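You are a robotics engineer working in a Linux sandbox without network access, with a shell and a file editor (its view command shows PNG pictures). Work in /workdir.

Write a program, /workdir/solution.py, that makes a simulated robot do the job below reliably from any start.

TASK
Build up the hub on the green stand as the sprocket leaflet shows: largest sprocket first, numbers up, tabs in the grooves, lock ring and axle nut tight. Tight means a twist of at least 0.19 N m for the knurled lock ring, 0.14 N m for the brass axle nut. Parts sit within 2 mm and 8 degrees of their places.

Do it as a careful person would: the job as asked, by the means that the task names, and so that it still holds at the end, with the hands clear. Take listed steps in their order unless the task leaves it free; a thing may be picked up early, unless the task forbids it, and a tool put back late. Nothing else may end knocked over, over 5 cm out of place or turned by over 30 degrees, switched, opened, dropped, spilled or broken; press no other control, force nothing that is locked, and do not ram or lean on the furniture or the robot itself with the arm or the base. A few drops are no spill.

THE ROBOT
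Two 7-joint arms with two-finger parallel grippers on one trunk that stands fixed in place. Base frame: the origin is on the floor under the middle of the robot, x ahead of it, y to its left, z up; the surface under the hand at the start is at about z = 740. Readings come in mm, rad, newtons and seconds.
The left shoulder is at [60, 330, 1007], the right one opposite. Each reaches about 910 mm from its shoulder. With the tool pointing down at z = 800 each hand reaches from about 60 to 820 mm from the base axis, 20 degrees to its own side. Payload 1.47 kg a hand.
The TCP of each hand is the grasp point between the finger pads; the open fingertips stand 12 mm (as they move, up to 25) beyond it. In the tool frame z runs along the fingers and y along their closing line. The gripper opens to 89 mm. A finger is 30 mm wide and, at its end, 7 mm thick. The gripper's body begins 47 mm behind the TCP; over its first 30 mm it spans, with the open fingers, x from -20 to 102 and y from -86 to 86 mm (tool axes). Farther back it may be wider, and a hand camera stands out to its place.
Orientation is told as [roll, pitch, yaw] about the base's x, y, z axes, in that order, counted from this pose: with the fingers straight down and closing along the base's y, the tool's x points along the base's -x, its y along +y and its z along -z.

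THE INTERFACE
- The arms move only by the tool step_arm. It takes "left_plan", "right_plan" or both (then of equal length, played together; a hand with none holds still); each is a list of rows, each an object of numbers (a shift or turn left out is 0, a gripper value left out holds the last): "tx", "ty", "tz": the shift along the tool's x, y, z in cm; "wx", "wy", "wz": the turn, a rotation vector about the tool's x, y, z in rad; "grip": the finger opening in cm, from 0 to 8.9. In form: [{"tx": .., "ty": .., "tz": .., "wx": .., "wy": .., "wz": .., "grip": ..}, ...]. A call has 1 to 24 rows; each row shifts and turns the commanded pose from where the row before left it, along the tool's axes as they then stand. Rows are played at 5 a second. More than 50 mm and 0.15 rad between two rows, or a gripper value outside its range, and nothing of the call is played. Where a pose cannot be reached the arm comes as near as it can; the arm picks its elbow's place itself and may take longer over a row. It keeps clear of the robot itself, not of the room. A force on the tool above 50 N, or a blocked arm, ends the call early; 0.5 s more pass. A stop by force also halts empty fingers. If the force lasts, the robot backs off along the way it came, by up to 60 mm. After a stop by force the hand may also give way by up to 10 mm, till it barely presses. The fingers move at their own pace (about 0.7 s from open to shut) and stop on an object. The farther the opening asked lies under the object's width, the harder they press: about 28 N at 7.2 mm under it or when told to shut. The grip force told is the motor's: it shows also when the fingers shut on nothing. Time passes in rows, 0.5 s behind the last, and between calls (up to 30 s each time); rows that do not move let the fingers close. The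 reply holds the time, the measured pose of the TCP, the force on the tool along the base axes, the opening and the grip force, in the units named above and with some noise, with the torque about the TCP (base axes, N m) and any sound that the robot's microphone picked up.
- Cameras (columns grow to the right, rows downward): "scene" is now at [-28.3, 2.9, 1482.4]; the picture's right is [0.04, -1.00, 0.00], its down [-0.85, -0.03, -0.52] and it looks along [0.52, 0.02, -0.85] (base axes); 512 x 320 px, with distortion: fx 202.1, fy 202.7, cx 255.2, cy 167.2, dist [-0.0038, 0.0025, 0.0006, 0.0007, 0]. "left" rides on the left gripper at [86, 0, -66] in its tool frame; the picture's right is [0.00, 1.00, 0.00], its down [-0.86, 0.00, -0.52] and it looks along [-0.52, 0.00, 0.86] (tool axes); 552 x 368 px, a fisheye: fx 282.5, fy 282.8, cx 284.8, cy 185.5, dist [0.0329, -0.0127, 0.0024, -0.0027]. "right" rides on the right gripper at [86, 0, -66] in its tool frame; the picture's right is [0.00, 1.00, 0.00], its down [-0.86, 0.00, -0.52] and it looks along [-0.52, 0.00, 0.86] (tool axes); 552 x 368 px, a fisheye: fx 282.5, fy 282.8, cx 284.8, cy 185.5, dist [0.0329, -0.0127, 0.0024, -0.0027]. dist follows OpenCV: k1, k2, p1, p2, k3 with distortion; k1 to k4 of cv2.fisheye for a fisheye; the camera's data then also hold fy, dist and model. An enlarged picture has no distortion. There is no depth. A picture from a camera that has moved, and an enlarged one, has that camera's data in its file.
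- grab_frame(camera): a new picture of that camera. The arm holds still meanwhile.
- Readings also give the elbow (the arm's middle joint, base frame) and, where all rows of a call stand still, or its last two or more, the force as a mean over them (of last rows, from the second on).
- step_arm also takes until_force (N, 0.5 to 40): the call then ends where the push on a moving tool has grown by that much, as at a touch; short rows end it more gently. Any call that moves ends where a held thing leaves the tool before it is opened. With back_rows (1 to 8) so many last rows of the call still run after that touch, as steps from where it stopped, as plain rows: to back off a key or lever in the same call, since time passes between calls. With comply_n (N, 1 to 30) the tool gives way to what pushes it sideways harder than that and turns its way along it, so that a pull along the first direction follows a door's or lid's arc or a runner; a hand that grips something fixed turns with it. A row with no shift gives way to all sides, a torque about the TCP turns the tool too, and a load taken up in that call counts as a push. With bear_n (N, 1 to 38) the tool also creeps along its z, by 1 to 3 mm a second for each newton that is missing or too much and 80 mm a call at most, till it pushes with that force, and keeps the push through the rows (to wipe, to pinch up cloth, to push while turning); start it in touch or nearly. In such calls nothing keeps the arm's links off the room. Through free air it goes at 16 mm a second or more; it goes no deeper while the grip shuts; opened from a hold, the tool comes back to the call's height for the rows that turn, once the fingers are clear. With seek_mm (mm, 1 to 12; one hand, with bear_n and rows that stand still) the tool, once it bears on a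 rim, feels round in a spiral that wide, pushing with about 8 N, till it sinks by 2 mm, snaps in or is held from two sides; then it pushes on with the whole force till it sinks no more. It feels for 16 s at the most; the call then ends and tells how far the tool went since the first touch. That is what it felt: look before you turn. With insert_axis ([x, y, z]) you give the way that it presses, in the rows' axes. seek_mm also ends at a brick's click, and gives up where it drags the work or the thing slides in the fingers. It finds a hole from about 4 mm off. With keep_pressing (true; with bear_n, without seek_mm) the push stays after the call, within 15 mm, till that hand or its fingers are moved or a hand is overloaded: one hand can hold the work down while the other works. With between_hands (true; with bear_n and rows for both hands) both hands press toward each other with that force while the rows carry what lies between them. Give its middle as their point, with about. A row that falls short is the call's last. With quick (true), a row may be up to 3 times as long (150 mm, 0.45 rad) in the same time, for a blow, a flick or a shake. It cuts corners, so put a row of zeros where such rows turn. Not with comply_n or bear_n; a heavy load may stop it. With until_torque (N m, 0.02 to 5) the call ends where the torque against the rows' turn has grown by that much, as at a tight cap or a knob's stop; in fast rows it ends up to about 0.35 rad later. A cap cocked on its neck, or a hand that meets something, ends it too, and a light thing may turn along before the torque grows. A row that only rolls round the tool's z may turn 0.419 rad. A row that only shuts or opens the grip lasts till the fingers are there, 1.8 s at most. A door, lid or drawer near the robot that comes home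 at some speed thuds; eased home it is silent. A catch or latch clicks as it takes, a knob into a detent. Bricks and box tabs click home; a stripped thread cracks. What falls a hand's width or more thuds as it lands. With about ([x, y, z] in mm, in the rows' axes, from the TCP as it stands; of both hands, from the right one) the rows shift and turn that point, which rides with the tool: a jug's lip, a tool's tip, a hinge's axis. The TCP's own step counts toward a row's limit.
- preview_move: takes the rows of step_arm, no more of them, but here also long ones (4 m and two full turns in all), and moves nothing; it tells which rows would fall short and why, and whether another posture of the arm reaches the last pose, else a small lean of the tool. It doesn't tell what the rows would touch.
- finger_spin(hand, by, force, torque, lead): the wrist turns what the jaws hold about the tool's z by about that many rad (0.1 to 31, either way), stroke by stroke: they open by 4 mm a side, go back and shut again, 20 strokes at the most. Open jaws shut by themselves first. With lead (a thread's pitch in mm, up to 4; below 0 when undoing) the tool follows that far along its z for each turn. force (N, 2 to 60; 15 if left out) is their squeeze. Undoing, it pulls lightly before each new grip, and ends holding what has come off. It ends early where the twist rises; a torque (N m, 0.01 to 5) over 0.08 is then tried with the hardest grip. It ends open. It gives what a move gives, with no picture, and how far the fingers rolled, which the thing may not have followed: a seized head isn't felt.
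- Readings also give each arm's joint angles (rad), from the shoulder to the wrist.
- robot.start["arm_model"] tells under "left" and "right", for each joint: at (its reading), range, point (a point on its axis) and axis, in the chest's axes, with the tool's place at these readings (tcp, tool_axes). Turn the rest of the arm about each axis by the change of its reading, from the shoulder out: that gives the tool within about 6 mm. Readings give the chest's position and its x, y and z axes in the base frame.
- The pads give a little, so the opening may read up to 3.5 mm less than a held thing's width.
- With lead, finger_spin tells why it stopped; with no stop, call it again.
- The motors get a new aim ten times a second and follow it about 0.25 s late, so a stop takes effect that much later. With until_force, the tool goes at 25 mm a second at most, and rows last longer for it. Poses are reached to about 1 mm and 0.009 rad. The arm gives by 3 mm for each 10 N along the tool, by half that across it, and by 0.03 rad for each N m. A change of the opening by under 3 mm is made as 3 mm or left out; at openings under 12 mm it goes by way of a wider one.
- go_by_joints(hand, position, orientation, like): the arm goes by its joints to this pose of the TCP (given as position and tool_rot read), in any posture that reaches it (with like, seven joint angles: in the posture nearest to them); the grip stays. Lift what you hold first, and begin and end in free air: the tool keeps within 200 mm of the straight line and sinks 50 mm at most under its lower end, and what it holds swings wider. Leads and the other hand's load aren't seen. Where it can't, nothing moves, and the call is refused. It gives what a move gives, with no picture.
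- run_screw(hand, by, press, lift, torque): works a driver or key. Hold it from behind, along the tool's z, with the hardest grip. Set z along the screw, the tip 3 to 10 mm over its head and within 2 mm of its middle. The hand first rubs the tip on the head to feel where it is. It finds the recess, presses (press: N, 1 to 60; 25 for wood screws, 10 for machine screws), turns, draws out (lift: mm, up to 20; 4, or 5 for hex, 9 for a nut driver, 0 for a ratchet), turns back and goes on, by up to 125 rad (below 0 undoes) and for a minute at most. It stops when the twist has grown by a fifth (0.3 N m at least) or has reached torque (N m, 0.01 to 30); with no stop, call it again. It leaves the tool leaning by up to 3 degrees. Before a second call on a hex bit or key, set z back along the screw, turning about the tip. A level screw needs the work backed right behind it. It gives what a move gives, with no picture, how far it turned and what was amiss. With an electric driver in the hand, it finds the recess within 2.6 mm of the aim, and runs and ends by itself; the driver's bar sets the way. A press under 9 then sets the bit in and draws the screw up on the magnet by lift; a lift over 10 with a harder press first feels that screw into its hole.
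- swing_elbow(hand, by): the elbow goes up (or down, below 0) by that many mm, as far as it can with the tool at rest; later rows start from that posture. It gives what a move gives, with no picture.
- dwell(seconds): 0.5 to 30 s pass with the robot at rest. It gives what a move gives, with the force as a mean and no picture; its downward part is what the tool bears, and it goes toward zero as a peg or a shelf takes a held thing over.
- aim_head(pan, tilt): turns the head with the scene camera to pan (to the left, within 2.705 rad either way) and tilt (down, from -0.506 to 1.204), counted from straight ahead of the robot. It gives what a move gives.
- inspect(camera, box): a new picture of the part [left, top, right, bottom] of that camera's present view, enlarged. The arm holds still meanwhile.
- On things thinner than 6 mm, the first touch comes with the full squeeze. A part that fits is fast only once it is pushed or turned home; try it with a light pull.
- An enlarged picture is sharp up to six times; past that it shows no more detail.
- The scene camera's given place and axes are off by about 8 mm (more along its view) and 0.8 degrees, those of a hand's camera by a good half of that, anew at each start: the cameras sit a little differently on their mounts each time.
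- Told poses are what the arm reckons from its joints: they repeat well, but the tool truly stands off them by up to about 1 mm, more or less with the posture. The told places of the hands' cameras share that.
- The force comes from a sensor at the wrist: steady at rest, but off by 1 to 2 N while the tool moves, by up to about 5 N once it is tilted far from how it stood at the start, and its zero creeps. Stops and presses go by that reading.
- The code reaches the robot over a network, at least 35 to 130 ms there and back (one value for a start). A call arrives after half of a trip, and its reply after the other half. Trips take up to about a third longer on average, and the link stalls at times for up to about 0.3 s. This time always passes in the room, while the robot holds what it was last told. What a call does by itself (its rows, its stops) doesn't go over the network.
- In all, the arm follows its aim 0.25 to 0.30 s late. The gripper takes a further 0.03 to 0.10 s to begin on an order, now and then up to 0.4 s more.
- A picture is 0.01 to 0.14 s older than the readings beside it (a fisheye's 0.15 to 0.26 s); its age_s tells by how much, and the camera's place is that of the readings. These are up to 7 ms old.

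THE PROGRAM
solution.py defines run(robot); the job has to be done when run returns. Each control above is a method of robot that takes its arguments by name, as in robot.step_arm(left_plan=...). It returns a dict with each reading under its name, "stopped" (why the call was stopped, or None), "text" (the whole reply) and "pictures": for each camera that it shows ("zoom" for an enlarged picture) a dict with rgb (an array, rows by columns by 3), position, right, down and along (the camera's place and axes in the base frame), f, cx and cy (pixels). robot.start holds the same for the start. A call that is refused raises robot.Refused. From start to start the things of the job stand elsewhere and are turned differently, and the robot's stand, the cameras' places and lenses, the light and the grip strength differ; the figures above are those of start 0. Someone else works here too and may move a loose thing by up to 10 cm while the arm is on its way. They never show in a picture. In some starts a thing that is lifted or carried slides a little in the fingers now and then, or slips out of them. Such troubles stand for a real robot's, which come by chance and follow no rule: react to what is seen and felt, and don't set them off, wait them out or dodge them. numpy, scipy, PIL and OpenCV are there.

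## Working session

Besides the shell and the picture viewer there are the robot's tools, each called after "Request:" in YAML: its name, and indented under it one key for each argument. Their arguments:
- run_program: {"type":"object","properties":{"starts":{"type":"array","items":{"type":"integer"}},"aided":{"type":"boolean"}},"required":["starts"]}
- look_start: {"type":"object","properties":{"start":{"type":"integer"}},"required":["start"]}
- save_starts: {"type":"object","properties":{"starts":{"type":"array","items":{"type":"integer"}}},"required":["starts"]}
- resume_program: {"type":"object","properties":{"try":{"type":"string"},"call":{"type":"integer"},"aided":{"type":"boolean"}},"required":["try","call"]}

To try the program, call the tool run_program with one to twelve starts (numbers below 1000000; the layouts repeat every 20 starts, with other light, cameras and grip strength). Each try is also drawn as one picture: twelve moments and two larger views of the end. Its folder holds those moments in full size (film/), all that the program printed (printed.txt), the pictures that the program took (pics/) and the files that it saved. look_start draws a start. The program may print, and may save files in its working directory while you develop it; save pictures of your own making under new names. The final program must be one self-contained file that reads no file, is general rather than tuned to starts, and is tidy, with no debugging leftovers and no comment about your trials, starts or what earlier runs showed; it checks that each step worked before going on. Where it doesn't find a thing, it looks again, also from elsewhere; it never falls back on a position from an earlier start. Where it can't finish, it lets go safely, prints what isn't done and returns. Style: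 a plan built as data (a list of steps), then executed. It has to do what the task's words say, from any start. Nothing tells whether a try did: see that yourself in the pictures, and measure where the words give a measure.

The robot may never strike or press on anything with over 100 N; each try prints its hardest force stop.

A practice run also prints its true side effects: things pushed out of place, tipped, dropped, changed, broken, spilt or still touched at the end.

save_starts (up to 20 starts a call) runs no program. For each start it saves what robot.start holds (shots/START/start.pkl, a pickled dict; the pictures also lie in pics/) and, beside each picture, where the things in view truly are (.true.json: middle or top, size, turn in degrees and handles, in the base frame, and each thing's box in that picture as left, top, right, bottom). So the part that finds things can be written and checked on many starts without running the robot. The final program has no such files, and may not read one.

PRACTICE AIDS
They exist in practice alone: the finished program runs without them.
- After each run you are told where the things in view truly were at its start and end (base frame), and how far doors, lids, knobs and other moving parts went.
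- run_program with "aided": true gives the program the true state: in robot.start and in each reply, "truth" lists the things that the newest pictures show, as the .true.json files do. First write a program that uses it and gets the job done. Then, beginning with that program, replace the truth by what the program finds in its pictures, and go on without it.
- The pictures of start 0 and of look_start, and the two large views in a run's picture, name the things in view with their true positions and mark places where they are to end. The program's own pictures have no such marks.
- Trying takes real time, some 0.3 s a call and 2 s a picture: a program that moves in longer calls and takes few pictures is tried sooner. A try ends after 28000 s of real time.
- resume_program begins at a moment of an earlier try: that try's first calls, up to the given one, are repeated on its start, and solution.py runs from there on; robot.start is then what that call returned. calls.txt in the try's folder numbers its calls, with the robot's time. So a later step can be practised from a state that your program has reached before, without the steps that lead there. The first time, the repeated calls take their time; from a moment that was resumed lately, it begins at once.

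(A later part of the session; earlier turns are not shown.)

```bash
cd /workdir; for s in 403 2; do grep "LAID\|LOST\|TROUBLE" runs/047_start$s/log.txt; grep EXP runs/047_start$s/log.txt | cut -c9-150 | sort -s -t'}' -k1,1; done
```

```text
   * LAID [ 111.43  -44.7  -123.35] 0.0
   * LOST 0.36 [613.59 -91.   750.55]
   * TROUBLE the fingers did not close on the 12-tooth sprocket as they should
   * LOST 0.35 [610.64 -90.98 751.95]
   * TROUBLE the part slipped out of the right hand
   * LOST 0.3 [599.38 -93.72 750.67]
 12 {'pitch': 0, 'inset': 15, 'squeeze': 1} held 0 [-1.55  0.3  -0.2  -0.32 -0.66  0.5   2.2   3.6  -0.23]
 12 {'pitch': 0, 'inset': 15, 'squeeze': 1} held 0 [-1.69 -0.1  -0.2  -0.26 -0.26  0.6   2.3   3.2   0.65]
 12 {'pitch': 0, 'inset': 15, 'squeeze': 1} held 0 [-1.53  0.6  -0.4  -0.78 -0.66  0.1   2.2   3.6  -1.68]
 12 {'pitch': 0.24, 'squeeze': 0.3, 'gap': 3.5} held 1 [-1.75  0.    0.   -0.37  0.44  2.7   0.4   0.9   0.01 -0.66  0.1 ]
 12 {'pitch': 0.24, 'squeeze': 0.3, 'gap': 3.5} held 0 [-1.64  0.1  -0.   -0.22  0.44  2.2   0.5   1.   -0.41 -0.66  0.  ]
 12 {'pitch': 0.24, 'squeeze': 0.3, 'gap': 3.5} held 1 [-1.72  0.    0.   -0.76  0.44  2.4   0.5   0.8  -0.46 -0.66  0.1 ]
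 12 {'pitch': 0.3, 'squeeze': 1} held 0 [-1.69  0.6   0.19  0.01 -1.36  0.1   2.7   1.3  -0.84]
 12 {'pitch': 0.3, 'squeeze': 1} held 0 [-1.59 -0.2  -0.19 -0.68 -1.66  0.1   3.    1.1  -0.09]
 12 {'pitch': 0.3, 'squeeze': 1} held 0 [-1.72 -0.1   0.19 -0.68 -1.66  0.1   2.7   1.5  -1.11]
 12 {'press': -0.3, 'squeeze': 1, 'gap': 3.5} held 0 [-1.59  0.2   0.    0.19 -0.26  0.    1.8   1.7  -0.7 ]
 12 {'press': -0.3, 'squeeze': 1, 'gap': 3.5} held 0 [-1.64 -0.2   0.2  -0.44 -0.26  0.9   0.5   0.6  -0.25]
 12 {'press': 3, 'squeeze': 1} held 1 [-1.51  5.   -0.2   0.08  0.44 24.    1.3   5.9   1.18 -0.66  0.  ]
 12 {'press': 3, 'squeeze': 1} held 2 [-1.72  4.2   0.    0.74  0.44 24.3   1.2   6.1   1.41  0.44 24.2 ]
 12 {'press': 3, 'squeeze': 1} held 0 [-1.62  4.8   0.    0.21 -4.46  2.5   3.3   3.2  -0.26]
 12 {'squeeze': 0.3} held 1 [-1.68  0.3  -0.2  -0.31  0.44  2.5   1.2   2.2  -1.46 -0.66  0.  ]
 12 {'squeeze': 0.3} held 0 [-1.56  0.2   0.    0.02  0.44  1.6   0.7   2.    0.13]
 12 {'squeeze': 1} held 2 [-1.76  0.7  -0.39 -0.17  0.44 24.4   1.2   2.4   0.12  0.44 24.5 ]
 12 {'squeeze': 1} held 0 [-1.45  0.5  -0.4  -0.59 -0.66  0.1   2.8   1.3   0.03]
   * LAID [ 112.58  -44.78 -122.76] 0.0
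 15 {'pitch': 0, 'inset': 15, 'squeeze': 1} held 0 [-1.84  0.5   0.2   0.19 -0.49  1.2   2.6   4.5  -0.01]
 15 {'pitch': 0, 'inset': 15, 'squeeze': 1} held 0 [-1.67  0.3   0.   -0.29 -0.29  0.9   2.2   4.2  -1.6 ]
 15 {'pitch': 0, 'inset': 15, 'squeeze': 1} held 0 [-1.86  0.    0.   -0.2  -0.29  0.9   2.4   3.2  -1.9 ]
 15 {'pitch': 0.24, 'squeeze': 0.3, 'gap': 3.5} held 0 [-1.95  0.3   0.    0.05  0.21  0.8   0.8   1.7  -0.39]
 15 {'pitch': 0.24, 'squeeze': 0.3, 'gap': 3.5} held 0 [-1.66 -0.1   0.19 -0.25  0.21  1.1   0.5   1.3  -0.28]
 15 {'pitch': 0.24, 'squeeze': 0.3, 'gap': 3.5} held 0 [-1.93 -0.1   0.    0.06  0.21  0.9   0.7   1.   -0.33]
 15 {'pitch': 0.24, 'squeeze': 0.3, 'gap': 3.5} held 0 [-1.73 -0.2   0.1   0.02  0.21  2.9   0.4   1.    0.29  0.21  2.  ]
 15 {'pitch': 0.3, 'squeeze': 1} held 0 [-1.82  0.3   0.19 -0.66  0.21 27.1   1.7   0.3  -0.32 -0.99  0.  ]
 15 {'pitch': 0.3, 'squeeze': 1} held 0 [-1.82  0.2   0.38 -0.21 -0.99  0.1   3.2   1.4   0.05]
 15 {'pitch': 0.3, 'squeeze': 1} held 0 [-1.75 -0.2  -0.38  0.1  -0.99  0.    3.4   1.    0.25]
 15 {'pitch': 0.3, 'squeeze': 1} held 0 [-1.89  0.1  -0.19 -0.26 -0.49  0.2   3.    0.6   0.56]
 15 {'press': -0.3, 'squeeze': 1, 'gap': 3.5} held 0 [-1.55  0.2  -0.2   0.27  0.71  1.8   0.5   1.4  -0.58]
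 15 {'press': -0.3, 'squeeze': 1, 'gap': 3.5} held 0 [-1.8   0.3  -0.3  -0.29 -0.99  0.7   1.    2.5  -1.15]
 15 {'press': -0.3, 'squeeze': 1, 'gap': 3.5} held 0 [-1.51 -0.2  -0.3  -0.29  0.21  1.8   0.8  -0.1  -0.37]
 15 {'press': 3, 'squeeze': 1} held 0 [-2.03  4.6   0.2   0.19 -0.99  1.5   2.2   1.2  -0.93]
 15 {'press': 3, 'squeeze': 1} held 2 [-1.89  5.1   0.2  -0.66  0.21 26.7   2.    4.8  -0.39  0.21 27.1 ]
 15 {'press': 3, 'squeeze': 1} held 0 [-1.98  4.7   0.2  -0.95 -0.49  1.8   1.9   0.7  -0.73]
 15 {'press': 3, 'squeeze': 1} held 0 [-1.82  4.9   0.2  -0.44  0.21 27.2   1.9   8.4  -3.32 -6.99  0.2 ]
 15 {'squeeze': 0.3} held 2 [-1.72  0.5  -0.    0.18  0.71  2.6   1.4   2.8  -0.56  0.21  2.3 ]
 15 {'squeeze': 0.3} held 0 [-1.8   0.2   0.   -0.18  0.71  1.4   1.3   2.4  -0.19]
 15 {'squeeze': 0.3} held 0 [-1.72 -0.5   0.49  0.02  0.21  2.2   1.5   2.4  -0.05  0.21  1.6 ]
 15 {'squeeze': 1} held 0 [-1.98  0.5   0.    0.36  0.71  6.3   1.7   2.8  -0.28 -1.49  0.1 ]
 15 {'squeeze': 1} held 2 [-1.85 -0.2   0.3   0.06  0.21 27.    1.7   2.2  -0.21  0.21 26.8 ]
 15 {'squeeze': 1} held 2 [-1.83  0.    0.   -0.14  0.21  3.4   1.2   2.3  -0.69  0.21  3.5 ]
 15 {'squeeze': 1} held 0 [-1.89  0.1  -0.2   0.1  -0.99  6.2   2.    0.9  -0.12 -0.99  0.1 ]
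```

```bash
cd /workdir; wc -l src/*; cat dev/t13.py; cat src/g_*.py
```

```text
  101 src/a_head.py
  164 src/b_shapes.py
  164 src/c_vision.py
  230 src/d_robot.py
  177 src/e_parts.py
  156 src/f_find.py
  887 src/g_job.py
 1879 total

def subplan(kinds):
    full, plan = build_plan(), []
    for kind in kinds:
        step = [s for s in full if s.kind is kind][0]; full.remove(step)
        plan.append(step)
    return plan + full

def lay(job, x, y):
    hold = job.hold; lying = hold.arm.aim * hold.part
    goal = level(job.bench([x, y, BOARD + hold.kind.height]), lying.yaw)
    tools = [goal * turn_ * hold.part.inv for turn_ in yawed([0, .5, -.5, 1, -1, 2, -2, 3])]
    job.put_down([t for t in tools if hold.arm.reaches(t) and job.room(job.swept(t, hold.grasp), [0, 0], 0) > 2])

BASE = dict(pitch=0.16, inset=0, press=0, squeeze=8, gap=6, vertex=0, bear=0, roll=0)
VARIANTS = [dict(squeeze=0.3), dict(squeeze=1), dict(squeeze=1, pitch=0.3), dict(squeeze=1, pitch=0, inset=15),
            dict(squeeze=1, gap=3.5, press=-0.3), dict(squeeze=1, press=3), dict(squeeze=0.3, pitch=0.24, gap=3.5)]
LIMIT = 16 * 60

def trial(job, arm, kind, pose, v, heading):
    n = 12 if kind.corners >= 19 else 18; w = kind.grasps[0].width / (math.cos(math.pi / n) if v['vertex'] else 1)
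    grasps = [corner_grasp(yaw, v['pitch'], w, 4, v['inset']) for yaw in spins(n, math.pi / 2 + math.pi / n * (1 - v['vertex']))]
    grasp = min(grasps, key=lambda g: abs(arm.heading(pose * g.tool) - heading))
    tool = pose * grasp.tool * Pose(R=turn(x=v['roll']))
    arm.move(tool + 7 * UP, opening=w + v['gap'])
    arm.feel(tool + -2 * UP, 2.5, step=1.5); top = arm.aim
    if v['press']: rows, arm.aim = arm.rows_through([top + -v['press'] * UP], 2); arm.play(rows + [{}, {}])
    if v['bear']: arm.play([{}] * 6, bear_n=v['bear'])
    z0 = arm.pose.p[2]
    out = [arm.pose([-15, 0, fingertip(arm.opening)])[2] - pose.p[2], arm.reading("wrist_force")[2], 100 * arm.pose.R[2, 1], 10 * arm.pose.R[:, 0] @ arm.reading("torque")]
    if v['bear']: arm.play([{"grip": round((w - v['squeeze']) / 10, 2)}, {}, {}], bear_n=v['bear'])
    else: arm.grip(w - v['squeeze'])
    dw = arm.opening - w
    out += [dw, float(arm.reading("finger_force")), arm.pose.p[2] - z0, arm.reading("wrist_force")[2], 10 * arm.pose.R[:, 0] @ arm.reading("torque")]
    arm.aim = Pose(arm.pose.p, top.R); held = 0
    if dw > -3.5 and arm.reading("finger_force") > 2:
        rows, arm.aim = arm.rows_through([top + 8 * UP], 4); up = top + 24 * UP
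        more, arm.aim = arm.rows_through([up], 8); st = arm.play(rows + more + [{}] * 2)
        if arm.reading("finger_force") > 2 and not st:
            held = 1
            sway = [up * Pose([0, 20 * s, 0], turn(0.1 * s, 0.15 * s, 0.3 * s)) for s in (1, -1, 1, -1)] + [up]
            rows, arm.aim = arm.rows_through(sway, 20); st = arm.play(rows + [{}] * 2)
            if arm.reading("finger_force") > 2 and not st: held = 2
        out += [arm.opening - w, float(arm.reading("finger_force"))]
        arm.aim = Pose(arm.pose.p, top.R)
        if held == 2: arm.feel(top + 1.5 * UP, 3, step=4)
    arm.aim = arm.pose; rows, arm.aim = arm.rows_through([arm.aim + 6 * UP], 6); arm.play([{"grip": round((w + 6) / 10, 2)}] + rows + [{}] * 2); arm.aim, arm.rests = arm.pose, 1
    note('EXP', kind.name[:2], {k: x for k, x in v.items() if x != BASE[k]}, 'held', held, np.array(out))

def run(robot):
    K = {k.corners: k for k in SPROCKETS}; L = layout(robot); t0 = _time.time()
    kind = K[{3: 12, 2: 15, 7: 13, 0: 17, 5: 19}.get(L, 12)]
    job = Job(robot, subplan([kind])); job.prepare()
    rng = np.random.default_rng(L)
    job.take(job.find(kind)); lay(job, 112, -45)
    s = job.find(kind); pose = s.pose; z = pose.p[2]; note('LAID', pose.p - job.hub.p, pose.tilt)
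    arm, grasp, _ = job.choose_grasp(kind, pose, 0); first = arm.heading(pose * grasp.tool)
    while True:
        for k in rng.permutation(len(VARIANTS)):
            if _time.time() - t0 > LIMIT: return
            try:
                grasp = min(kind.low_grasps, key=lambda g: abs(arm.heading(pose * g.tool) - first))
                arm.move(arm.aim.at_height(job.way_in(pose * grasp.tool, grasp, CLOSE).p[2]), job.way_in(pose * grasp.tool, grasp, CLOSE))
                view = arm.look(pose.p, kind.radius + 20)
                new, sup = fit_part(view, kind, level(pose.p, pose.yaw).at_height(z), 16)
                if sup < 0.5 or abs(new.p[2] - z) > 3:
                    note('LOST', sup, new.p); job.remember(kind, pose); pose = job.find(kind).pose
                    if pose.tilt > 0.06 or math.dist(pose.p, s.pose.p) > 25:
                        job.remember(kind, pose); job.take(job.find(kind)); job.hold.part = job.hold.part; lay(job, 112, -45); pose = job.find(kind).pose
                    pose = level(pose.p, pose.yaw); job.travel(arm, pose * grasp.tool + 60 * UP)
                    continue
                pose = level(along_sight(view, new, z - new.p[2]).p, new.yaw)
                trial(job, arm, kind, pose, {**BASE, **VARIANTS[k]}, first + rng.uniform(-0.3, 0.3))
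            except Trouble as e:
                note('TROUBLE', e); job.back_off()


# ---------------------------------------------------------------- the job

HOVER, CLOSE = 65.0, 25.0   # how far back from a grasp the hand takes its two looks
ATTEMPTS = 14
CERTAIN = 1.0               # the score of a place where a part has just been
GENTLE, CREEP = 1.2, 0.4    # N and mm a row: a touch that does not swing a thin part in the fingers


def likeliest_axis(pecks):
    """Where to try next after pecks (x, y, height) that landed on a shaft's rim. Its axis is near
    where it was seen, not just where they were and, if the rim is bevelled, nearer to the deeper ones."""
    spots = np.mgrid[-2.5:2.55:0.1, -2.5:2.55:0.1].reshape(2, -1).T
    apart = np.linalg.norm(spots[:, None] - pecks[:, :2], axis=2)
    cost = 5 * np.log(1 + (spots ** 2).sum(1) / 1.2) - 2 * np.log(1 - 0.8 * np.exp(-(apart / 0.35) ** 2)).sum(1)
    out, up = (values - values.mean(-1, keepdims=True) for values in (np.minimum(apart, 2), pecks[:, 2]))
    bevel = np.clip(out @ up / ((out ** 2).sum(1) + 0.1), 0, 1)
    cost += ((up - bevel[:, None] * out) ** 2).sum(1) / 0.35 ** 2
    return spots[cost.argmin()]


def off_grooves(place):
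    """By how much the tabs of a sprocket at this place on the hub miss the grooves."""
    return abs(wrap(place.yaw, 2 * math.pi / 3))


def natural_heading(tool):
    """The heading at which a hand that leans like this has the most reach to spare."""
    return math.pi / 2 - 0.3 * tool.R[2, 0]


@dataclass
class Hold:
    arm: Arm
    kind: Kind
    grasp: Grasp
    part: Pose      # in the tool frame
    origin: Pose    # where the part was taken from
    reversed: bool  # its number faces away from the hand
    yaw: float = 0  # the part's turn on the hub
    tries: int = 0


class Job:
    def __init__(self, robot, plan):
        self.link, self.plan, self.done = Link(robot), plan, 0
        self.head = Head(self.link)
        self.arms = [Arm(self.link, "left"), Arm(self.link, "right")]
        self.hub, self.hubs = None, {}      # as last seen, and as each arm reckons it
        self.bench, self.head_error = None, np.zeros(3)
        self.sightings = []                 # in the order in which they are to be tried
        self.obstacles = []                 # empty pegs and whatever the fingers have met, as columns
        self.places = []                    # of the fitted parts, in the hub's frame
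        self.tried = []                     # the tool's poses at the picks of this step
        self.working, self.hold, self.tightened = self.arms[0], None, None

    # ---- getting about

    def safe_height(self, tool):
        """The tool's height at which the hand, and what it holds, pass over the axle."""
        return self.hub.p[2] + AXLE_TOP + 20 - (hand_points(18) @ tool.R[2]).min()

    def route(self, start, goal):
        """Up, across and down to the goal."""
        if math.dist(goal.p[:2], start.p[:2]) < 30 and angle_between(start, goal) < 0.3:
            return [goal.at_height(max(goal.p[2], start.p[2])), goal]
        height = max(self.safe_height(start), self.safe_height(goal))
        return [pose.at_height(max(height, pose.p[2])) for pose in (start, goal)] + [goal]

    def travel(self, arm, goal, opening=None):
        """Goes to the goal with the other arm out of the way, from a fresh posture if need be."""
        if self.working is not arm:
            self.park()
        self.working = arm
        if not arm.follows(*self.route(arm.aim, goal)):
            note("UNFOLD", arm.name, goal.p, arm.heading(goal), arm.reading("joint angles"))
            arm.feel(arm.aim.at_height(max(arm.aim.p[2] + 5, self.safe_height(arm.aim) + 70)), 12, step=5)
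            arm.unfold()
            if not arm.follows(*self.route(arm.aim, goal)):
                arm.missed.append(goal)
                raise OutOfReach(f"the {arm.name} arm cannot get there")
        arm.move(*self.route(arm.aim, goal), step=30 if self.hold else 45, opening=opening)

    def park(self):
        self.travel(self.working, self.working.parking)

    # ---- the hub

    def locate_stand(self):
        for aim in (None, (0.0, 1.0), (0.5, 0.95), (-0.5, 0.95), (0.0, 0.7)):
            if aim:
                self.head.aim(*aim)
            stand = find_stand(self.head.look())
            if stand is not None:
                return stand
        raise Trouble("the green stand is not to be seen")

    def measure_hub(self, arm):
        """Measures the hub as this arm reckons places, from another side if need be."""
        shape = hub_shape()
        for heading in (1.57, 2.4, 3.14):
            axes, pose = tool_axes(arm.side * heading), self.hub
            if not self.hubs:
                self.travel(arm, Pose(pose.p + 110 * UP, axes))
                pose, support = find_hub(arm.look(pose([0, 0, -15]), 80), shape, pose, 45, range(-15, 16, 5))
                if support < 0.5:
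                    continue
            self.travel(arm, Pose(pose.p + 70 * UP, axes))
            view = arm.look(pose([0, 0, -10]), 45)
            pose, support = refine([(view, shape)], search(view, shape, pose, 4), [3, 3, 3, 0, 0, 0.05])
            if support > 0.5:
                self.hub = self.hubs[arm] = pose
                return
        raise Trouble("the hub is not seen clearly")

    def prepare(self):
        for arm in self.arms:
            arm.unfold()
        stand = self.locate_stand()
        self.hub = self.bench = level(stand - STAND_TOP * UP)
        tiles = self.head_tiles()
        for arm in self.arms:
            self.travel(arm, Pose(self.hub.p + [-60, arm.side * 60, 130], tool_axes(arm.side * math.pi / 2)))
            arm.calibrate()
            self.measure_hub(arm)
        self.bench, self.head_error = self.hub, (stand - self.hub.p) * [1, 1, 0]
        self.survey(tiles)

    def stack(self, count):
        """The first parts of the plan in their places, as tubes in the hub's frame."""
        return [(0, step.kind.radius, step.seat, step.top) for step in self.plan[:count]]

    def bulk(self, count):
        """The hub with so many parts on, as tubes in its frame."""
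        return [(0, 29, STAND_TOP, SHOULDER)] + HUB_COLUMNS + self.stack(count)

    def assembly_shape(self):
        """The hub with the parts that are on it."""
        stack = self.stack(self.done)
        shapes = [unhidden(posed(step.kind.shape, place), HUB_COLUMNS + stack[k + 1:])
                  for k, (step, place) in enumerate(zip(self.plan, self.places))] + [unhidden(hub_shape(), stack)]
        return lambda eye: joined(*[shape(eye) for shape in shapes])

    # ---- finding parts

    def head_tiles(self):
        """Enlarged views from the head that together cover the board."""
        corners = [[(x + i * 260, y + j * 350, BOARD) for i in (0, 1) for j in (0, 1)]
                   for x in (-250, -10) for y in (-500, -170, 160)]
        views = [self.head.look(self.bench(tile) + self.head_error) for tile in corners]
        return [view for view in views if view]

    def view_of(self, place, radius):
        """A view from straight above a place on the board, in a list that is empty if no hand gets there."""
        for arm in sorted(self.arms, key=lambda arm: -arm.side * place[1]):
            for heading in (1.57, 2.4, 3.14, 0.8):
                axes = tool_axes(arm.side * heading, 0.25)
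                tool = Pose(place - axes @ CAMERA_MOUNT.p, axes).at_height(self.hub.p[2] + 85)
                if arm.reaches(tool):
                    with suppress(OutOfReach):
                        self.travel(arm, tool, opening=89)
                        return [arm.look(np.append(place[:2], self.hub.p[2] + BOARD + 8), radius)]
        return []

    def spot(self, views, middle, height, half, cell, lost=None):
        """Sightings of the parts that are still to be fitted, at this height round the middle."""
        if not views:
            return []
        for view in views:
            for _, radius, low, high in self.bulk(self.done):
                if high > height:
                    view.hide(self.hub(np.vstack([arc(radius, z, spacing=4)[0] for z in (max(low, height), high)])))
        chart = Map(views, level([*middle[:2], self.hub.p[2] + height]), half, cell)
        sightings = spot_parts(chart, [step.kind for step in self.plan[self.done:]], lost)
        return [sighting for sighting in sightings if self.bench.inv(sighting.pose.p)[0] < BOARD_HIGH[0]]

    def survey(self, tiles=None):
        """Looks for all parts with the head, and with a hand where the hub hides the board from it."""
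        if not tiles:
            self.park()
            tiles = self.head_tiles()
        for view in tiles:
            view.camera = view.camera + -self.head_error
        behind = self.hub.p * (1 + 105 / np.linalg.norm(self.hub.p[:2]))
        self.sightings = (self.spot(tiles, self.bench.p, BOARD + 13, (240, 490), 0.7)
                          + self.spot(self.view_of(behind, 110), behind, BOARD + 13, 110, 0.5))
        self.sort_sightings()

    def sort_sightings(self):
        """Keeps those of the parts still to be fitted: the clearest first, and like parts from left to right."""
        pending = [step.kind for step in self.plan[self.done:]]
        self.sightings = [sighting for sighting in self.sightings if sighting.kind in pending]
        self.sightings.sort(key=lambda s: (-min(s.score, 0.6), -s.pose.p[1]) if s.kind is SPACER else (-s.score, 0))

    def off_axis(self, place):
        return math.dist(place[:2], self.hub.p[:2])

    def look_round(self, kind, places):
        """Looks from above for a lost part round these places, and puts what is new there first.
        Near the hub it looks on the stack, and under it from all sides."""
        known, seen = [s for s in self.sighted(kind) if s.score > 0.6], []
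        if any(self.off_axis(place) < 110 for place in places):
            top = min(self.plan[self.done].seat, BODY_TOP) + kind.height
< truncated lines 288-669 >
...MOUNT.p)[2] < -SLEEVE.height / 2:
            hold.part = hold.part * Pose([0, 0, -SLEEVE.height], turn(x=math.pi))
        first = 0.0 if hold.kind.keyed else (self.hub.inv * hold.origin).yaw
        if hold.kind.corners:
            first -= wrap(first, 2 * math.pi / hold.kind.corners)
        hold.yaw = 0.0
        natural = arm.side * natural_heading(self.over_hub(0)) - arm.heading(self.over_hub(0))
        count = 3 if hold.kind.keyed else hold.kind.corners or 24
        others = sorted(spins(count), key=lambda yaw: abs(wrap(yaw - natural)))
        for hold.yaw in others if hold.kind is SLEEVE else [first] + others:
            if all(map(arm.reaches, (self.over_hub(SHOULDER / 2), self.over_hub(AXLE_TOP + 40), self.viewpoint()))):
                return
        raise Trouble(f"the hub is out of reach with the {hold.kind.name}")

    def viewpoint(self):
        """The tool's pose from which its camera sees the hub past the held part, or through its bore."""
        tool = self.over_hub(AXLE_TOP + 10)
        away = (self.hub.p - tool(CAMERA_MOUNT.p)) * [1, 1, 0]
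        distance = np.linalg.norm(away)
        return tool + away / distance * (self.hold.kind.radius + 4) if distance > 40 else tool

    def look_at_held(self):
        """Looks how the part lies in the fingers."""
        hold, arm, kind = self.hold, self.hold.arm, self.hold.kind
        expected = arm.pose * hold.part
        view = arm.look(expected.p, kind.radius + 10)
        shape = unhidden(kind.shape, HUB_COLUMNS, self.hubs[arm].inv * expected)
        pose, support = refine([(view, shape)], expected, leeway(kind, 2, 0.05 if kind is SLEEVE else 1, 0.03))
        if support < 0.8:
            swings = self.swings(expected)
            starts = [search(view, shape, expected * Pose([0, 0, rise]), 10, swings) for rise in (0, -3, -6, 3)]
            slid = best_of(refine([(view, shape)], start, leeway(kind, 3, 3, 0.1)) for start in starts)
            if slid[1] > support + (0.12 if support > 0.55 else 0):
                pose, support = slid
        note("held", (arm.pose.inv * pose).p - hold.part.p, rotvec((arm.pose.inv * pose).R @ hold.part.R.T) * 57.3, support)
        if support < 0.35:
            raise Trouble(f"the {kind.name} is not seen in the fingers")
        hold.part = arm.pose.inv * pose

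    def swings(self, pose):
        """How a part at this pose may have swung about the closing line of the fingers."""
        axis = pose.R.T @ self.hold.arm.pose.R[:, 1]
        return [Pose(R=turn(*angle * axis)) for angle in np.arange(-0.4, 0.41, 0.05)]

    def look_at_hub(self):
        """Finds the hub's axis from the very place from which the held part was seen."""
        arm, kind = self.hold.arm, self.hold.kind
        hub, (x, y, z) = self.hubs[arm], self.underside()
        cover = (kind.bore - 0.5, kind.radius + 1, z, z + kind.height)
        shape = unhidden(unhidden(hub_top_shape, HUB_COLUMNS + self.stack(self.done)), [cover], Pose([-x, -y, 0]))
        view = arm.look(hub([0, 0, 18]), 28)
        starts = hub, search(view, shape, hub, 8)
        pose, support = best_of(refine([(view, shape)], start, [1, 1, 0, 0, 0, 0], (4, 3, 2, 2)) for start in starts)
        note("hub", pose.p - self.bench.p, support)
        if support < 0.55:
            whole, clear = find_hub(arm.look(hub.p, 130), self.assembly_shape(), hub, 110, [0])
            note("whole hub", whole.p - hub.p, whole.yaw - hub.yaw, clear)
            if clear < 0.4:
                raise Trouble("the hub is not seen clearly")
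            if math.dist(whole.p, hub.p) > 4:
                self.hub, self.hubs = whole, {each: whole * hub.inv * old for each, old in self.hubs.items()}
                raise Trouble("the hub is not where it was")
        if support > 0.55 or math.dist(pose.p, hub.p) < 1.5:
            self.hub = self.hubs[arm] = pose

    def line_up(self, step):
        """Brings the held part over the mouth of its shaft."""
        arm = self.hold.arm
        self.choose_turn()
        self.travel(arm, self.viewpoint())
        self.look_at_held()
        self.look_at_hub()
        lowest = AXLE_TOP + 8 if step.mouth == AXLE_TOP else THREAD_TOP + 4
        arm.move(self.viewpoint(), self.over_hub(AXLE_TOP + 10), self.over_hub(lowest), step=12)

    def feel_axle(self):
        """Sets the held part's face on the axle: the height felt tells how far off it is along the line of sight."""
        hold, arm = self.hold, self.hold.arm
        aside = 5.5 * np.cross((self.hubs[arm].R.T @ arm.aim.R)[:, 1], UP)[:2]
        arm.move(self.over_hub(AXLE_TOP + 6, aside))
        if not self.feel(self.over_hub(AXLE_TOP - 7, aside), GENTLE, CREEP):
            raise Trouble("the axle is not felt where it should be")
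        error, part = self.underside()[2] - AXLE_TOP, arm.pose * hold.part
        note("axle", self.underside())
        ray = part.p - arm.pose(arm.mount.p)
        hold.part = arm.pose.inv * (part + ray * (np.clip(error, -0.6, 0.2) - error) / ray[2])
        arm.move(arm.aim + 2.5 * UP, self.over_hub(AXLE_TOP + 2.5))

    def feel_rim(self, step):
        """The height of the grooved body's rim, felt with the sprocket's tabs beside the grooves."""
        self.hold.arm.move(self.over_hub(THREAD_TOP + 4, twist=0.15))
        self.feel(self.over_hub(step.mouth - 3, twist=0.15), GENTLE, CREEP)
        height = self.underside()[2]
        note("rim", self.underside())
        if abs(height - step.mouth) > 2:
            raise Trouble("the hub's rim is not felt where it should be")
        self.hold.arm.move(self.over_hub(height + 1.5, twist=0.15), self.over_hub(height + 1.5))
        return height

    def enter(self, step):
        """Brings the held part onto its shaft, pecking round the mouth till it goes on."""
        self.line_up(step)
        arm, catch = self.hold.arm, min(3, (step.mouth - step.seat) / 2)
        rim = self.feel_rim(step) if catch < 2 else step.mouth
        if step.mouth == AXLE_TOP:
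            self.feel_axle()
        shift, twist, pecks = (0, 0), 0.0, []
        while len(pecks) < 30:
            self.feel(self.over_hub(max(step.seat - 1.5, rim - 5), shift, twist), GENTLE, CREEP)
            *place, height = self.underside()
            note("peck", np.array(shift), twist, self.underside())
            if height < rim - catch:
                self.hold.yaw += twist
                return
            pecks.append([*place, min(height, rim + 0.5)])
            if len(pecks) % 5 == 3:
                self.look_at_held()
            shift, hover = likeliest_axis(np.array(pecks)), max(height + 0.8, rim + 1.5)
            twist = 0.012 * (len(pecks) % 3 - 1) if len(pecks) > 7 and step.kind.keyed else 0.0
            arm.move(arm.aim + (hover - height) * UP, self.over_hub(hover, shift, twist))
        raise Trouble(f"the {step.kind.name} does not go onto the hub")

    def lowest(self, step):
        """How low the held part gets before it is home, or the hand stands on the stack or the axle."""
        x, y, z = (self.hubs[self.hold.arm].inv * self.hold.arm.pose)(hand_points(self.hold.grasp.width)).T
        floor = np.select([np.hypot(x, y) < 7, np.hypot(x, y) < GUARD.radius + 3], [AXLE_TOP, step.seat], BOARD)
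        return max(step.seat, self.underside()[2] - (z - floor).min())

    def slide_on(self, step):
        """Lowers the part till it or the hand comes to rest, easing it where it rubs."""
        self.enter(step)
        lowest = self.lowest(step)
        for _ in range(5):
            if self.underside()[2] < lowest + 1.5:
                break
            self.feel(self.over_hub(lowest - 0.5, self.underside()[:2]), 2.5, step=1.2)
            note("down", self.underside(), step.seat, lowest)
        if self.underside()[2] > max(lowest + 4, step.mouth - 6 if step.kind is SLEEVE else lowest):
            raise Trouble(f"the {step.kind.name} jams on the hub")
        self.let_go()

    def screw_on(self, step):
        """Runs the part down its thread till it is tight; takes it off again if that comes too soon or never."""
        self.enter(step)
        self.feel(self.over_hub(step.seat - 1, self.underside()[:2]), 3, step=1)
        note("thread", self.underside(), step.seat)
        arm, turns = self.hold.arm, self.underside()[2] - step.seat
        made, stopped = arm.spin(turns + 4, torque=step.torque)
        if "torque asked" not in (stopped or "") or made < turns - 2:
            arm.spin(-made - 1.5)
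            arm.grip(self.hold.grasp.width - 8)
            raise Trouble(f"the {step.kind.name} does not run home on its thread")
        self.tightened = step
        self.let_go()

    # ---- checking

    def seen_on_hub(self, step):
        """A sighting of the part wherever it has stayed on its shaft, or None."""
        arm, kind = self.working, step.kind
        hub, span = self.hubs[arm], step.mouth - step.seat
        view = arm.look(hub([0, 0, step.top + span / 2]), kind.radius + 8 + span / 3)

        def fit(rise, tilt):
            place = Pose([0, 0, step.top + rise])
            shape = unhidden(kind.shape, HUB_COLUMNS, place)
            pose, support = fit_part(view, kind, hub * place, 2, tilt, shape)
            if support <= 0.45:
                return pose, support
            return refine([(view, shape)], pose, leeway(kind, 1, 1, 0.1), (3, 2, 2))

        pose, support = fit(0, 0)
        if support < 0.6:
            higher = [fit(rise, tilt) for rise in np.arange(2, span + 13, 4) for tilt in (0, 0.2)]
            pose, support = best_of([(pose, support)] + higher)
        if kind.keyed and pose.p[2] < hub.p[2] - 2:     # the hub hides the tabs, which can only be in its grooves
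            alike = [pose * spin for spin in yawed(spins(kind.corners))]
            pose = min(alike, key=lambda other: off_grooves(hub.inv * other))
        note("seat", kind.name, (hub.inv * pose).p - [0, 0, step.top], pose.tilt * 57.3, (hub.inv * pose).yaw * 57.3, support)
        return Sighting(kind, pose, support, view) if support > 0.53 else None

    def is_home(self, step, sighting):
        place = self.hubs[self.working].inv * sighting.pose
        askew = step.kind.keyed and off_grooves(place) > 0.08
        loose = step.torque and self.tightened is not step
        return -3 < place.p[2] - step.top < 1.4 and place.tilt < 0.07 and not askew and not loose

    def check(self, step):
        """Whether the part is home, as seen from where the hand is or else from its usual side.
        A part that sits badly on the hub is noted, so that it is picked up again."""
        arm, sighting = self.working, None
        for elsewhere in (False, True):
            if elsewhere:
                self.travel(arm, Pose(self.hub.p + 75 * UP, tool_axes(arm.side * math.pi / 2)), opening=89)
            sighting = self.seen_on_hub(step) or sighting
            if sighting:
                self.forget(sighting)
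                if self.is_home(step, sighting):
                    self.places.append(level([0, 0, step.top], (self.hub.inv * sighting.pose).yaw))
                    return True
        if sighting:
            self.remember(step.kind, sighting.pose, sighting.view)
        return False

    # ---- the plan

    def back_off(self):
        """Gets the hand clear after a trouble, with the part if it still has it and that comes along."""
        arm = self.working
        clear = arm.aim.at_height(max(arm.aim.p[2] + 5, self.safe_height(arm.aim)))
        if self.hold and self.gripping() and not arm.feel(clear, 12, step=5):
            return
        self.hold = None
        arm.grip(min(89, arm.opening + 8))
        arm.feel(clear, 12, step=5)

    def attempt(self, action, *arguments):
        """What the action returns, or None if it runs into a trouble that another try may get round."""
        try:
            return action(*arguments)
        except Missing:
            raise
        except Trouble as trouble:
            note("TROUBLE", trouble)
            print(f"trying again: {trouble}")
            self.back_off()
            return None

    def put_on(self, step):
        """Takes the part, anew if this hold on it has failed twice, and puts it on the hub."""
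        if self.hold and self.hold.tries > 1:
            self.put_down(self.free_spots())
        if not self.hold:
            self.take(self.find(step.kind))
        if self.hold:
            self.hold.tries += 1
            if self.hold.reversed:
                self.turn_over()
            if self.hold.reversed:
                raise Trouble(f"the number of the {step.kind.name} is not seen")
            (self.screw_on if step.torque else self.slide_on)(step)

    def trace(self, kind, place):
        """Looks for a part that has left the hand at this place, unless it is known where it is."""
        if all(sighting.score < CERTAIN for sighting in self.sighted(kind)):
            self.look_round(kind, [place])

    def review(self, step):
        """Whether the part that has left the hand is home. If it is not on the hub, it is looked for."""
        place = self.working.pose.p
        if self.off_axis(place) < 90 and self.check(step):
            return True
        self.trace(step.kind, place)
        return False

    def fit(self, step):
        """Carries out one step of the plan and checks it, trying again where it goes wrong."""
        self.tried.clear()
        for arm in self.arms:
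            arm.missed.clear()
        for _ in range(ATTEMPTS):
            self.attempt(self.put_on, step)
            if not self.hold and self.attempt(self.review, step):
                return
        raise Trouble(f"the {step.kind.name} did not get home")

    def make_room(self):
        """Sees to it that the sleeve can still be reached once the sprockets are on."""
        with suppress(Missing):
            for _ in range(ATTEMPTS):
                if self.attempt(self.clear_sleeve):
                    return
                if not self.hold:
                    self.attempt(self.trace, SLEEVE, self.working.pose.p)

    def withdraw(self):
        """Sets down whatever is still held and takes the hand out of the way."""
        with suppress(Trouble):
            if self.hold:
                self.attempt(self.put_back)
            if self.hub:
                self.attempt(self.park)

    def carry_out(self):
        try:
            self.prepare()
            self.make_room()
            for step in self.plan:
                note("=====", self.done, step.kind.name)
                self.fit(step)
                self.done += 1
                self.sort_sightings()
            print("the hub is built up, with the lock ring and the axle nut tight")
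        except Trouble as trouble:
            note("GIVING UP", trouble)
            print(f"giving up: {trouble}")
            print("not fitted:", ", ".join(step.kind.name for step in self.plan[self.done:]))
        self.withdraw()


def run(robot):
    Job(robot, build_plan()).carry_out()
```

```bash
cd /workdir; sed -n 205,400p src/g_job.py
```

```text
            seen = self.spot(self.view_of(self.hub.p, 110), self.hub.p, top, 65 + kind.radius, 0.5, kind)
            seen = [s for s in seen if self.off_axis(s.pose.p) < GUARD.radius]
            places = [place for place in places if self.off_axis(place) >= 110]
            places += [self.bench(polar(125, angle)) for angle in spins(4)]
        for place in places:
            views = self.view_of(place, 140)
            for top in kind.tops:
                seen += self.spot(views, place, top, 140 + kind.radius / 2, 0.6, kind)
        fresh = []
        for sighting in sorted(seen, key=lambda s: -s.score):
            if sighting.kind is kind and not any(sighting.near(other, 15) for other in known + fresh):
                self.forget(sighting)
                fresh.append(sighting)
        self.sightings = fresh + self.sightings
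        note("round", kind.name, *[f'{s.score:.2f}{s.pose.p.round()}' for s in self.sighted(kind)[:5]])

    def sighted(self, kind):
        return [sighting for sighting in self.sightings if sighting.kind is kind]

    def remember(self, kind, pose, view=None):
        """Notes where a part has just been seen or put, as the first place to look for it."""
        self.sightings.insert(0, Sighting(kind, pose, CERTAIN, view))

    def forget(self, sighting):
        self.sightings = [s for s in self.sightings if s.kind is not sighting.kind or not s.near(sighting, 15)]

    def look_closely(self, sighting):
        """A sighting from where the hand would go in, of a part that stands on its peg, lies flat or leans."""
        kind, guess = sighting.kind, level(sighting.pose.p)
        choice = self.choose_grasp(kind, sighting.pose, self.done)
        if not choice:
            return Sighting(kind, guess, 0.0)
        arm, grasp, _ = choice
        self.travel(arm, self.way_in(sighting.pose * grasp.tool, grasp, HOVER), opening=min(89, grasp.opening + 20))
        view = arm.look(guess.p, kind.radius + 28)
        rises = (0, -5, 5) if self.on_stack(guess) else [self.hub.p[2] + top - guess.p[2] for top in kind.tops]
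        guesses = [along_sight(view, guess, rise) for rise in rises]
        fits = [fit_part(view, kind, start, 26) for start in guesses]
        for tilt in kind.tilts:
            if best_of(fits)[1] < (0.7 if tilt < 0.2 or kind is SLEEVE else 0.75):
                fits += [fit_part(view, kind, start, 26, tilt) for start in guesses]
        pose, support = best_of(fits)
        note("look", kind.name, pose.p, pose.yaw, pose.tilt, support)
        return Sighting(kind, pose, support, view)

    def first_look(self, sighting):
        """The close sighting of a part, or None if it is not there. A doubtful one gets another look."""
        found = self.look_closely(sighting)
        if found.score > 0.42 and (found.score < 0.57 or found.pose.tilt > 0.2 or not found.near(sighting, 20)):
            found = self.look_closely(found)
        return found if found.score > 0.57 else None

    def with_side_told(self, sighting):
        """Looks for a sprocket's number, from straight above if the close view does not show it."""
        kind, pose = sighting.kind, sighting.pose
        if not kind.keyed or shows_number(sighting.view, kind, pose):
            return sighting
        views = self.view_of(pose.p, kind.radius + 15)
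        return sighting if any(shows_number(view, kind, pose) for view in views) else upside_down(sighting)

    def find(self, kind):
        """A close sighting of the part. Where it is not as it was seen, the search grows ever wider."""
        last = [sighting.pose.p for sighting in self.sighted(kind)[:1]]
        everywhere = [self.bench([x, y, BOARD]) for y in range(400, -401, -200) for x in (-150, 60)]
        searches = [(lambda: None, 1), (lambda: self.look_round(kind, last), 4),
                    (self.survey, 3), (lambda: self.look_round(kind, everywhere), 8)]
        duds = []
        for look, tries in searches:
            look()
            for sighting in [s for s in self.sighted(kind) if not any(s.near(dud, 8) for dud in duds)][:tries]:
                self.forget(sighting)
                found = sighting if sighting.view else self.first_look(sighting)
                if found:
                    return self.with_side_told(found)
                duds.append(sighting)
        raise Missing(f"the {kind.name} is nowhere to be seen within reach")

    # ---- choosing a grasp

    def loose_things(self):
        """The parts still on the board and the other obstacles there, as columns."""
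        pending = [step.kind for step in self.plan[self.done:]]
        parts = [s for kind in dict.fromkeys(pending) for rank, s in enumerate(self.sighted(kind))
                 if s.score > 0.45 or rank < pending.count(kind) - bool(self.hold and self.hold.kind is kind)]
        return self.obstacles + [(*s.pose.p[:2], s.kind.radius, 0, s.pose.p[2]) for s in parts]

    def hub_clearance(self, points, built):
        """How far the points keep from the stand and the hub, whose thin discs are taken as thicker."""
        x, y, z = self.hub.p
        columns = [(x, y, radius, z + low - 12, z + high) for _, radius, low, high in self.bulk(built)]
        return min(clearance(points, columns), box_clearance(self.hub.inv(points), -STAND_HALF, STAND_HALF, STAND_TOP))

    def clutter_clearance(self, points):
        """How far the points keep from the leaflet and the clutter that slope up behind the board."""
        ahead, _, up = self.bench.inv(points).T
        return (0.7 * (BOARD_HIGH[0] + up - BOARD - ahead)).min()

    def room(self, points, spare, built):
        """How far the points keep from the hub with so many parts on and from all else but the thing at `spare`."""
        others = [column for column in self.loose_things() if math.dist(column[:2], spare[:2]) > column[2]]
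        return min(self.hub_clearance(points, built), clearance(points, others), self.clutter_clearance(points))

    def ground_clearance(self, points):
        """How far the points keep from the board and the table."""
        points = self.bench.inv(points)
        return min(box_clearance(points, BOARD_LOW, BOARD_HIGH, BOARD), points[:, 2].min() - TABLE)

    @staticmethod
    def way_in(tool, grasp, distance):
        return tool + distance * (-tool.R[:, 2] if grasp.slanted else UP)

    def swept(self, tool, grasp):
        """Points that the hand passes on its way to the grasp, short of the last bit, which it feels."""
        way = [self.way_in(tool, grasp, distance) for distance in np.linspace(6, HOVER, 6)]
        hand = hand_points(grasp.opening)
        return np.vstack([pose(hand) for pose in way + [way[-1] + rise * UP for rise in (20, 40, 60, 85)]])

    def on_peg(self, kind, pose):
        return abs(pose.p[2] - self.hub.p[2] - kind.tops[0]) < 3 and pose.tilt < 0.06

    def on_stack(self, pose):
        return pose.p[2] > self.hub.p[2] + SHOULDER - 20

    def choose_grasp(self, kind, pose, built, stay=1):
        """The arm and grasp for a part, and the room that they leave; or None. A part that cannot
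        be lifted past the hub with so many parts on gets a hold that drags it."""
        if kind is SLEEVE and pose.tilt > 0.2:
            grasps = tumbled_grasps(pose)
        else:
            grasps = kind.low_grasps if kind.low_grasps and (self.tried or not self.on_peg(kind, pose)) else kind.grasps
        overhang = max(radius for _, radius, _, _ in self.bulk(built))
        gap = np.inf if self.on_stack(pose) else self.off_axis(pose.p) - kind.radius - overhang
        choice = self.best_grasp([grasp for grasp in grasps if grasp.slanted or gap > 3], pose, built, stay)
        return choice or self.best_grasp(hooks(kind, pose) if gap < 50 else [], pose, built, stay)

    def best_grasp(self, grasps, pose, built, stay):
        """Of the grasps in reach, the one that leaves the most room and is the most natural."""
        options = []
        for grasp in grasps:
            tool = pose * grasp.tool
            swept, sight = self.swept(tool, grasp), np.linspace(tool(CAMERA_MOUNT.p), pose.p + 25 * UP, 15)
            if self.hub_clearance(swept, built) < 1 or self.clutter_clearance(swept) < -8:
                continue
            room = min(self.room(np.vstack([swept, sight]), pose.p, built), 12)
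            ground = min(self.ground_clearance(tool(hand_points(grasp.opening))), 2)
            failures = sum(math.dist(tool.p, old.p) < 20 and angle_between(tool, old) < 0.3 for old in self.tried)
            for arm in self.arms:
                cost = 2 * abs(arm.side * arm.heading(tool) - natural_heading(tool))
                cost += 0.03 * max(0.0, -arm.side * pose.p[1])
                cost += grasp.handicap + 3 * failures + stay * (arm is not self.working)
                options.append((room + 6 * ground - cost, arm, grasp, room))
        for _, arm, grasp, room in sorted(options, key=lambda option: -option[0]):
            way = [self.way_in(pose * grasp.tool, grasp, distance) for distance in (150, 0)]
            if all(map(arm.reaches, way)) and (arm.posture_for(way[1])[0][3] < 3.05 or arm.follows(*way)):
                return arm, grasp, room
        return None

    # ---- picking

    @staticmethod
    def second_look(sighting, near):
        """The part's pose from both looks, which together tell its height."""
        kind, pose, far = sighting.kind, sighting.pose, sighting.view
        pairs, tilt = [(far, sighting.shape), (near, sighting.shape)], 0.1 if pose.tilt > 0.06 else 0.01
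        starts = [along_sight(far, pose, rise) for rise in range(-9, 10, 3)]
        pose, _ = best_of(refine(pairs, start, leeway(kind, 3, 2, tilt)) for start in starts)
        pose, support = refine(pairs[1:], pose, leeway(kind, 1, 0.01, 0.002))
        note("again", pose.p, pose.yaw, pose.tilt, _, support)
        if support < 0.35:
            raise Trouble(f"the {kind.name} is no longer where it was")
        return pose if pose.tilt > 0.06 else level(pose.p, pose.yaw)

    def take(self, sighting):
        """Picks up a part that has been seen from close by, or else drags it clear of the hub."""
        choice = self.choose_grasp(sighting.kind, sighting.pose, self.done, stay=10)
        if not choice:
            raise Trouble(f"the {sighting.kind.name} is out of reach")
        arm, grasp, _ = choice
        self.remember(sighting.kind, sighting.pose)
        self.tried.append(sighting.pose * grasp.tool)
        self.travel(arm, self.way_in(self.tried[-1], grasp, HOVER), opening=grasp.opening)
        (self.drag if grasp.drags else self.pick)(arm, grasp, sighting)

    def freest_way(self, arm, grasp, sighting):
        """The shift along the board that takes a hooked part clear of the hub and meets the least."""
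        place, radius = sighting.pose.p, sighting.kind.radius
        moving = np.vstack([arm.aim(hand_points(grasp.opening)) + 4 * UP, arc(radius, spacing=6)[0] + place])
        shifts = [np.array(polar(length, angle)) for length in (30, 50, 70, 95) for angle in spins(16)]
        shifts = [s for s in shifts if self.off_axis(place + s) > max(120, radius + 75) and arm.reaches(arm.aim + s)]
        return max(shifts, default=np.zeros(3), key=lambda shift: -0.05 * np.linalg.norm(shift) + sum(
            min(self.room(moving + share * shift, place, self.done), 8) for share in (0.33, 0.67, 1)))

    def drag(self, arm, grasp, sighting):
        """Pulls a part from under the stack to where a hand can come down on it."""
        kind, tool = sighting.kind, sighting.pose * grasp.tool
        note("hook", arm.name, arm.heading(tool), tool.R[2, 2], (sighting.pose.p - self.hub.p))
```

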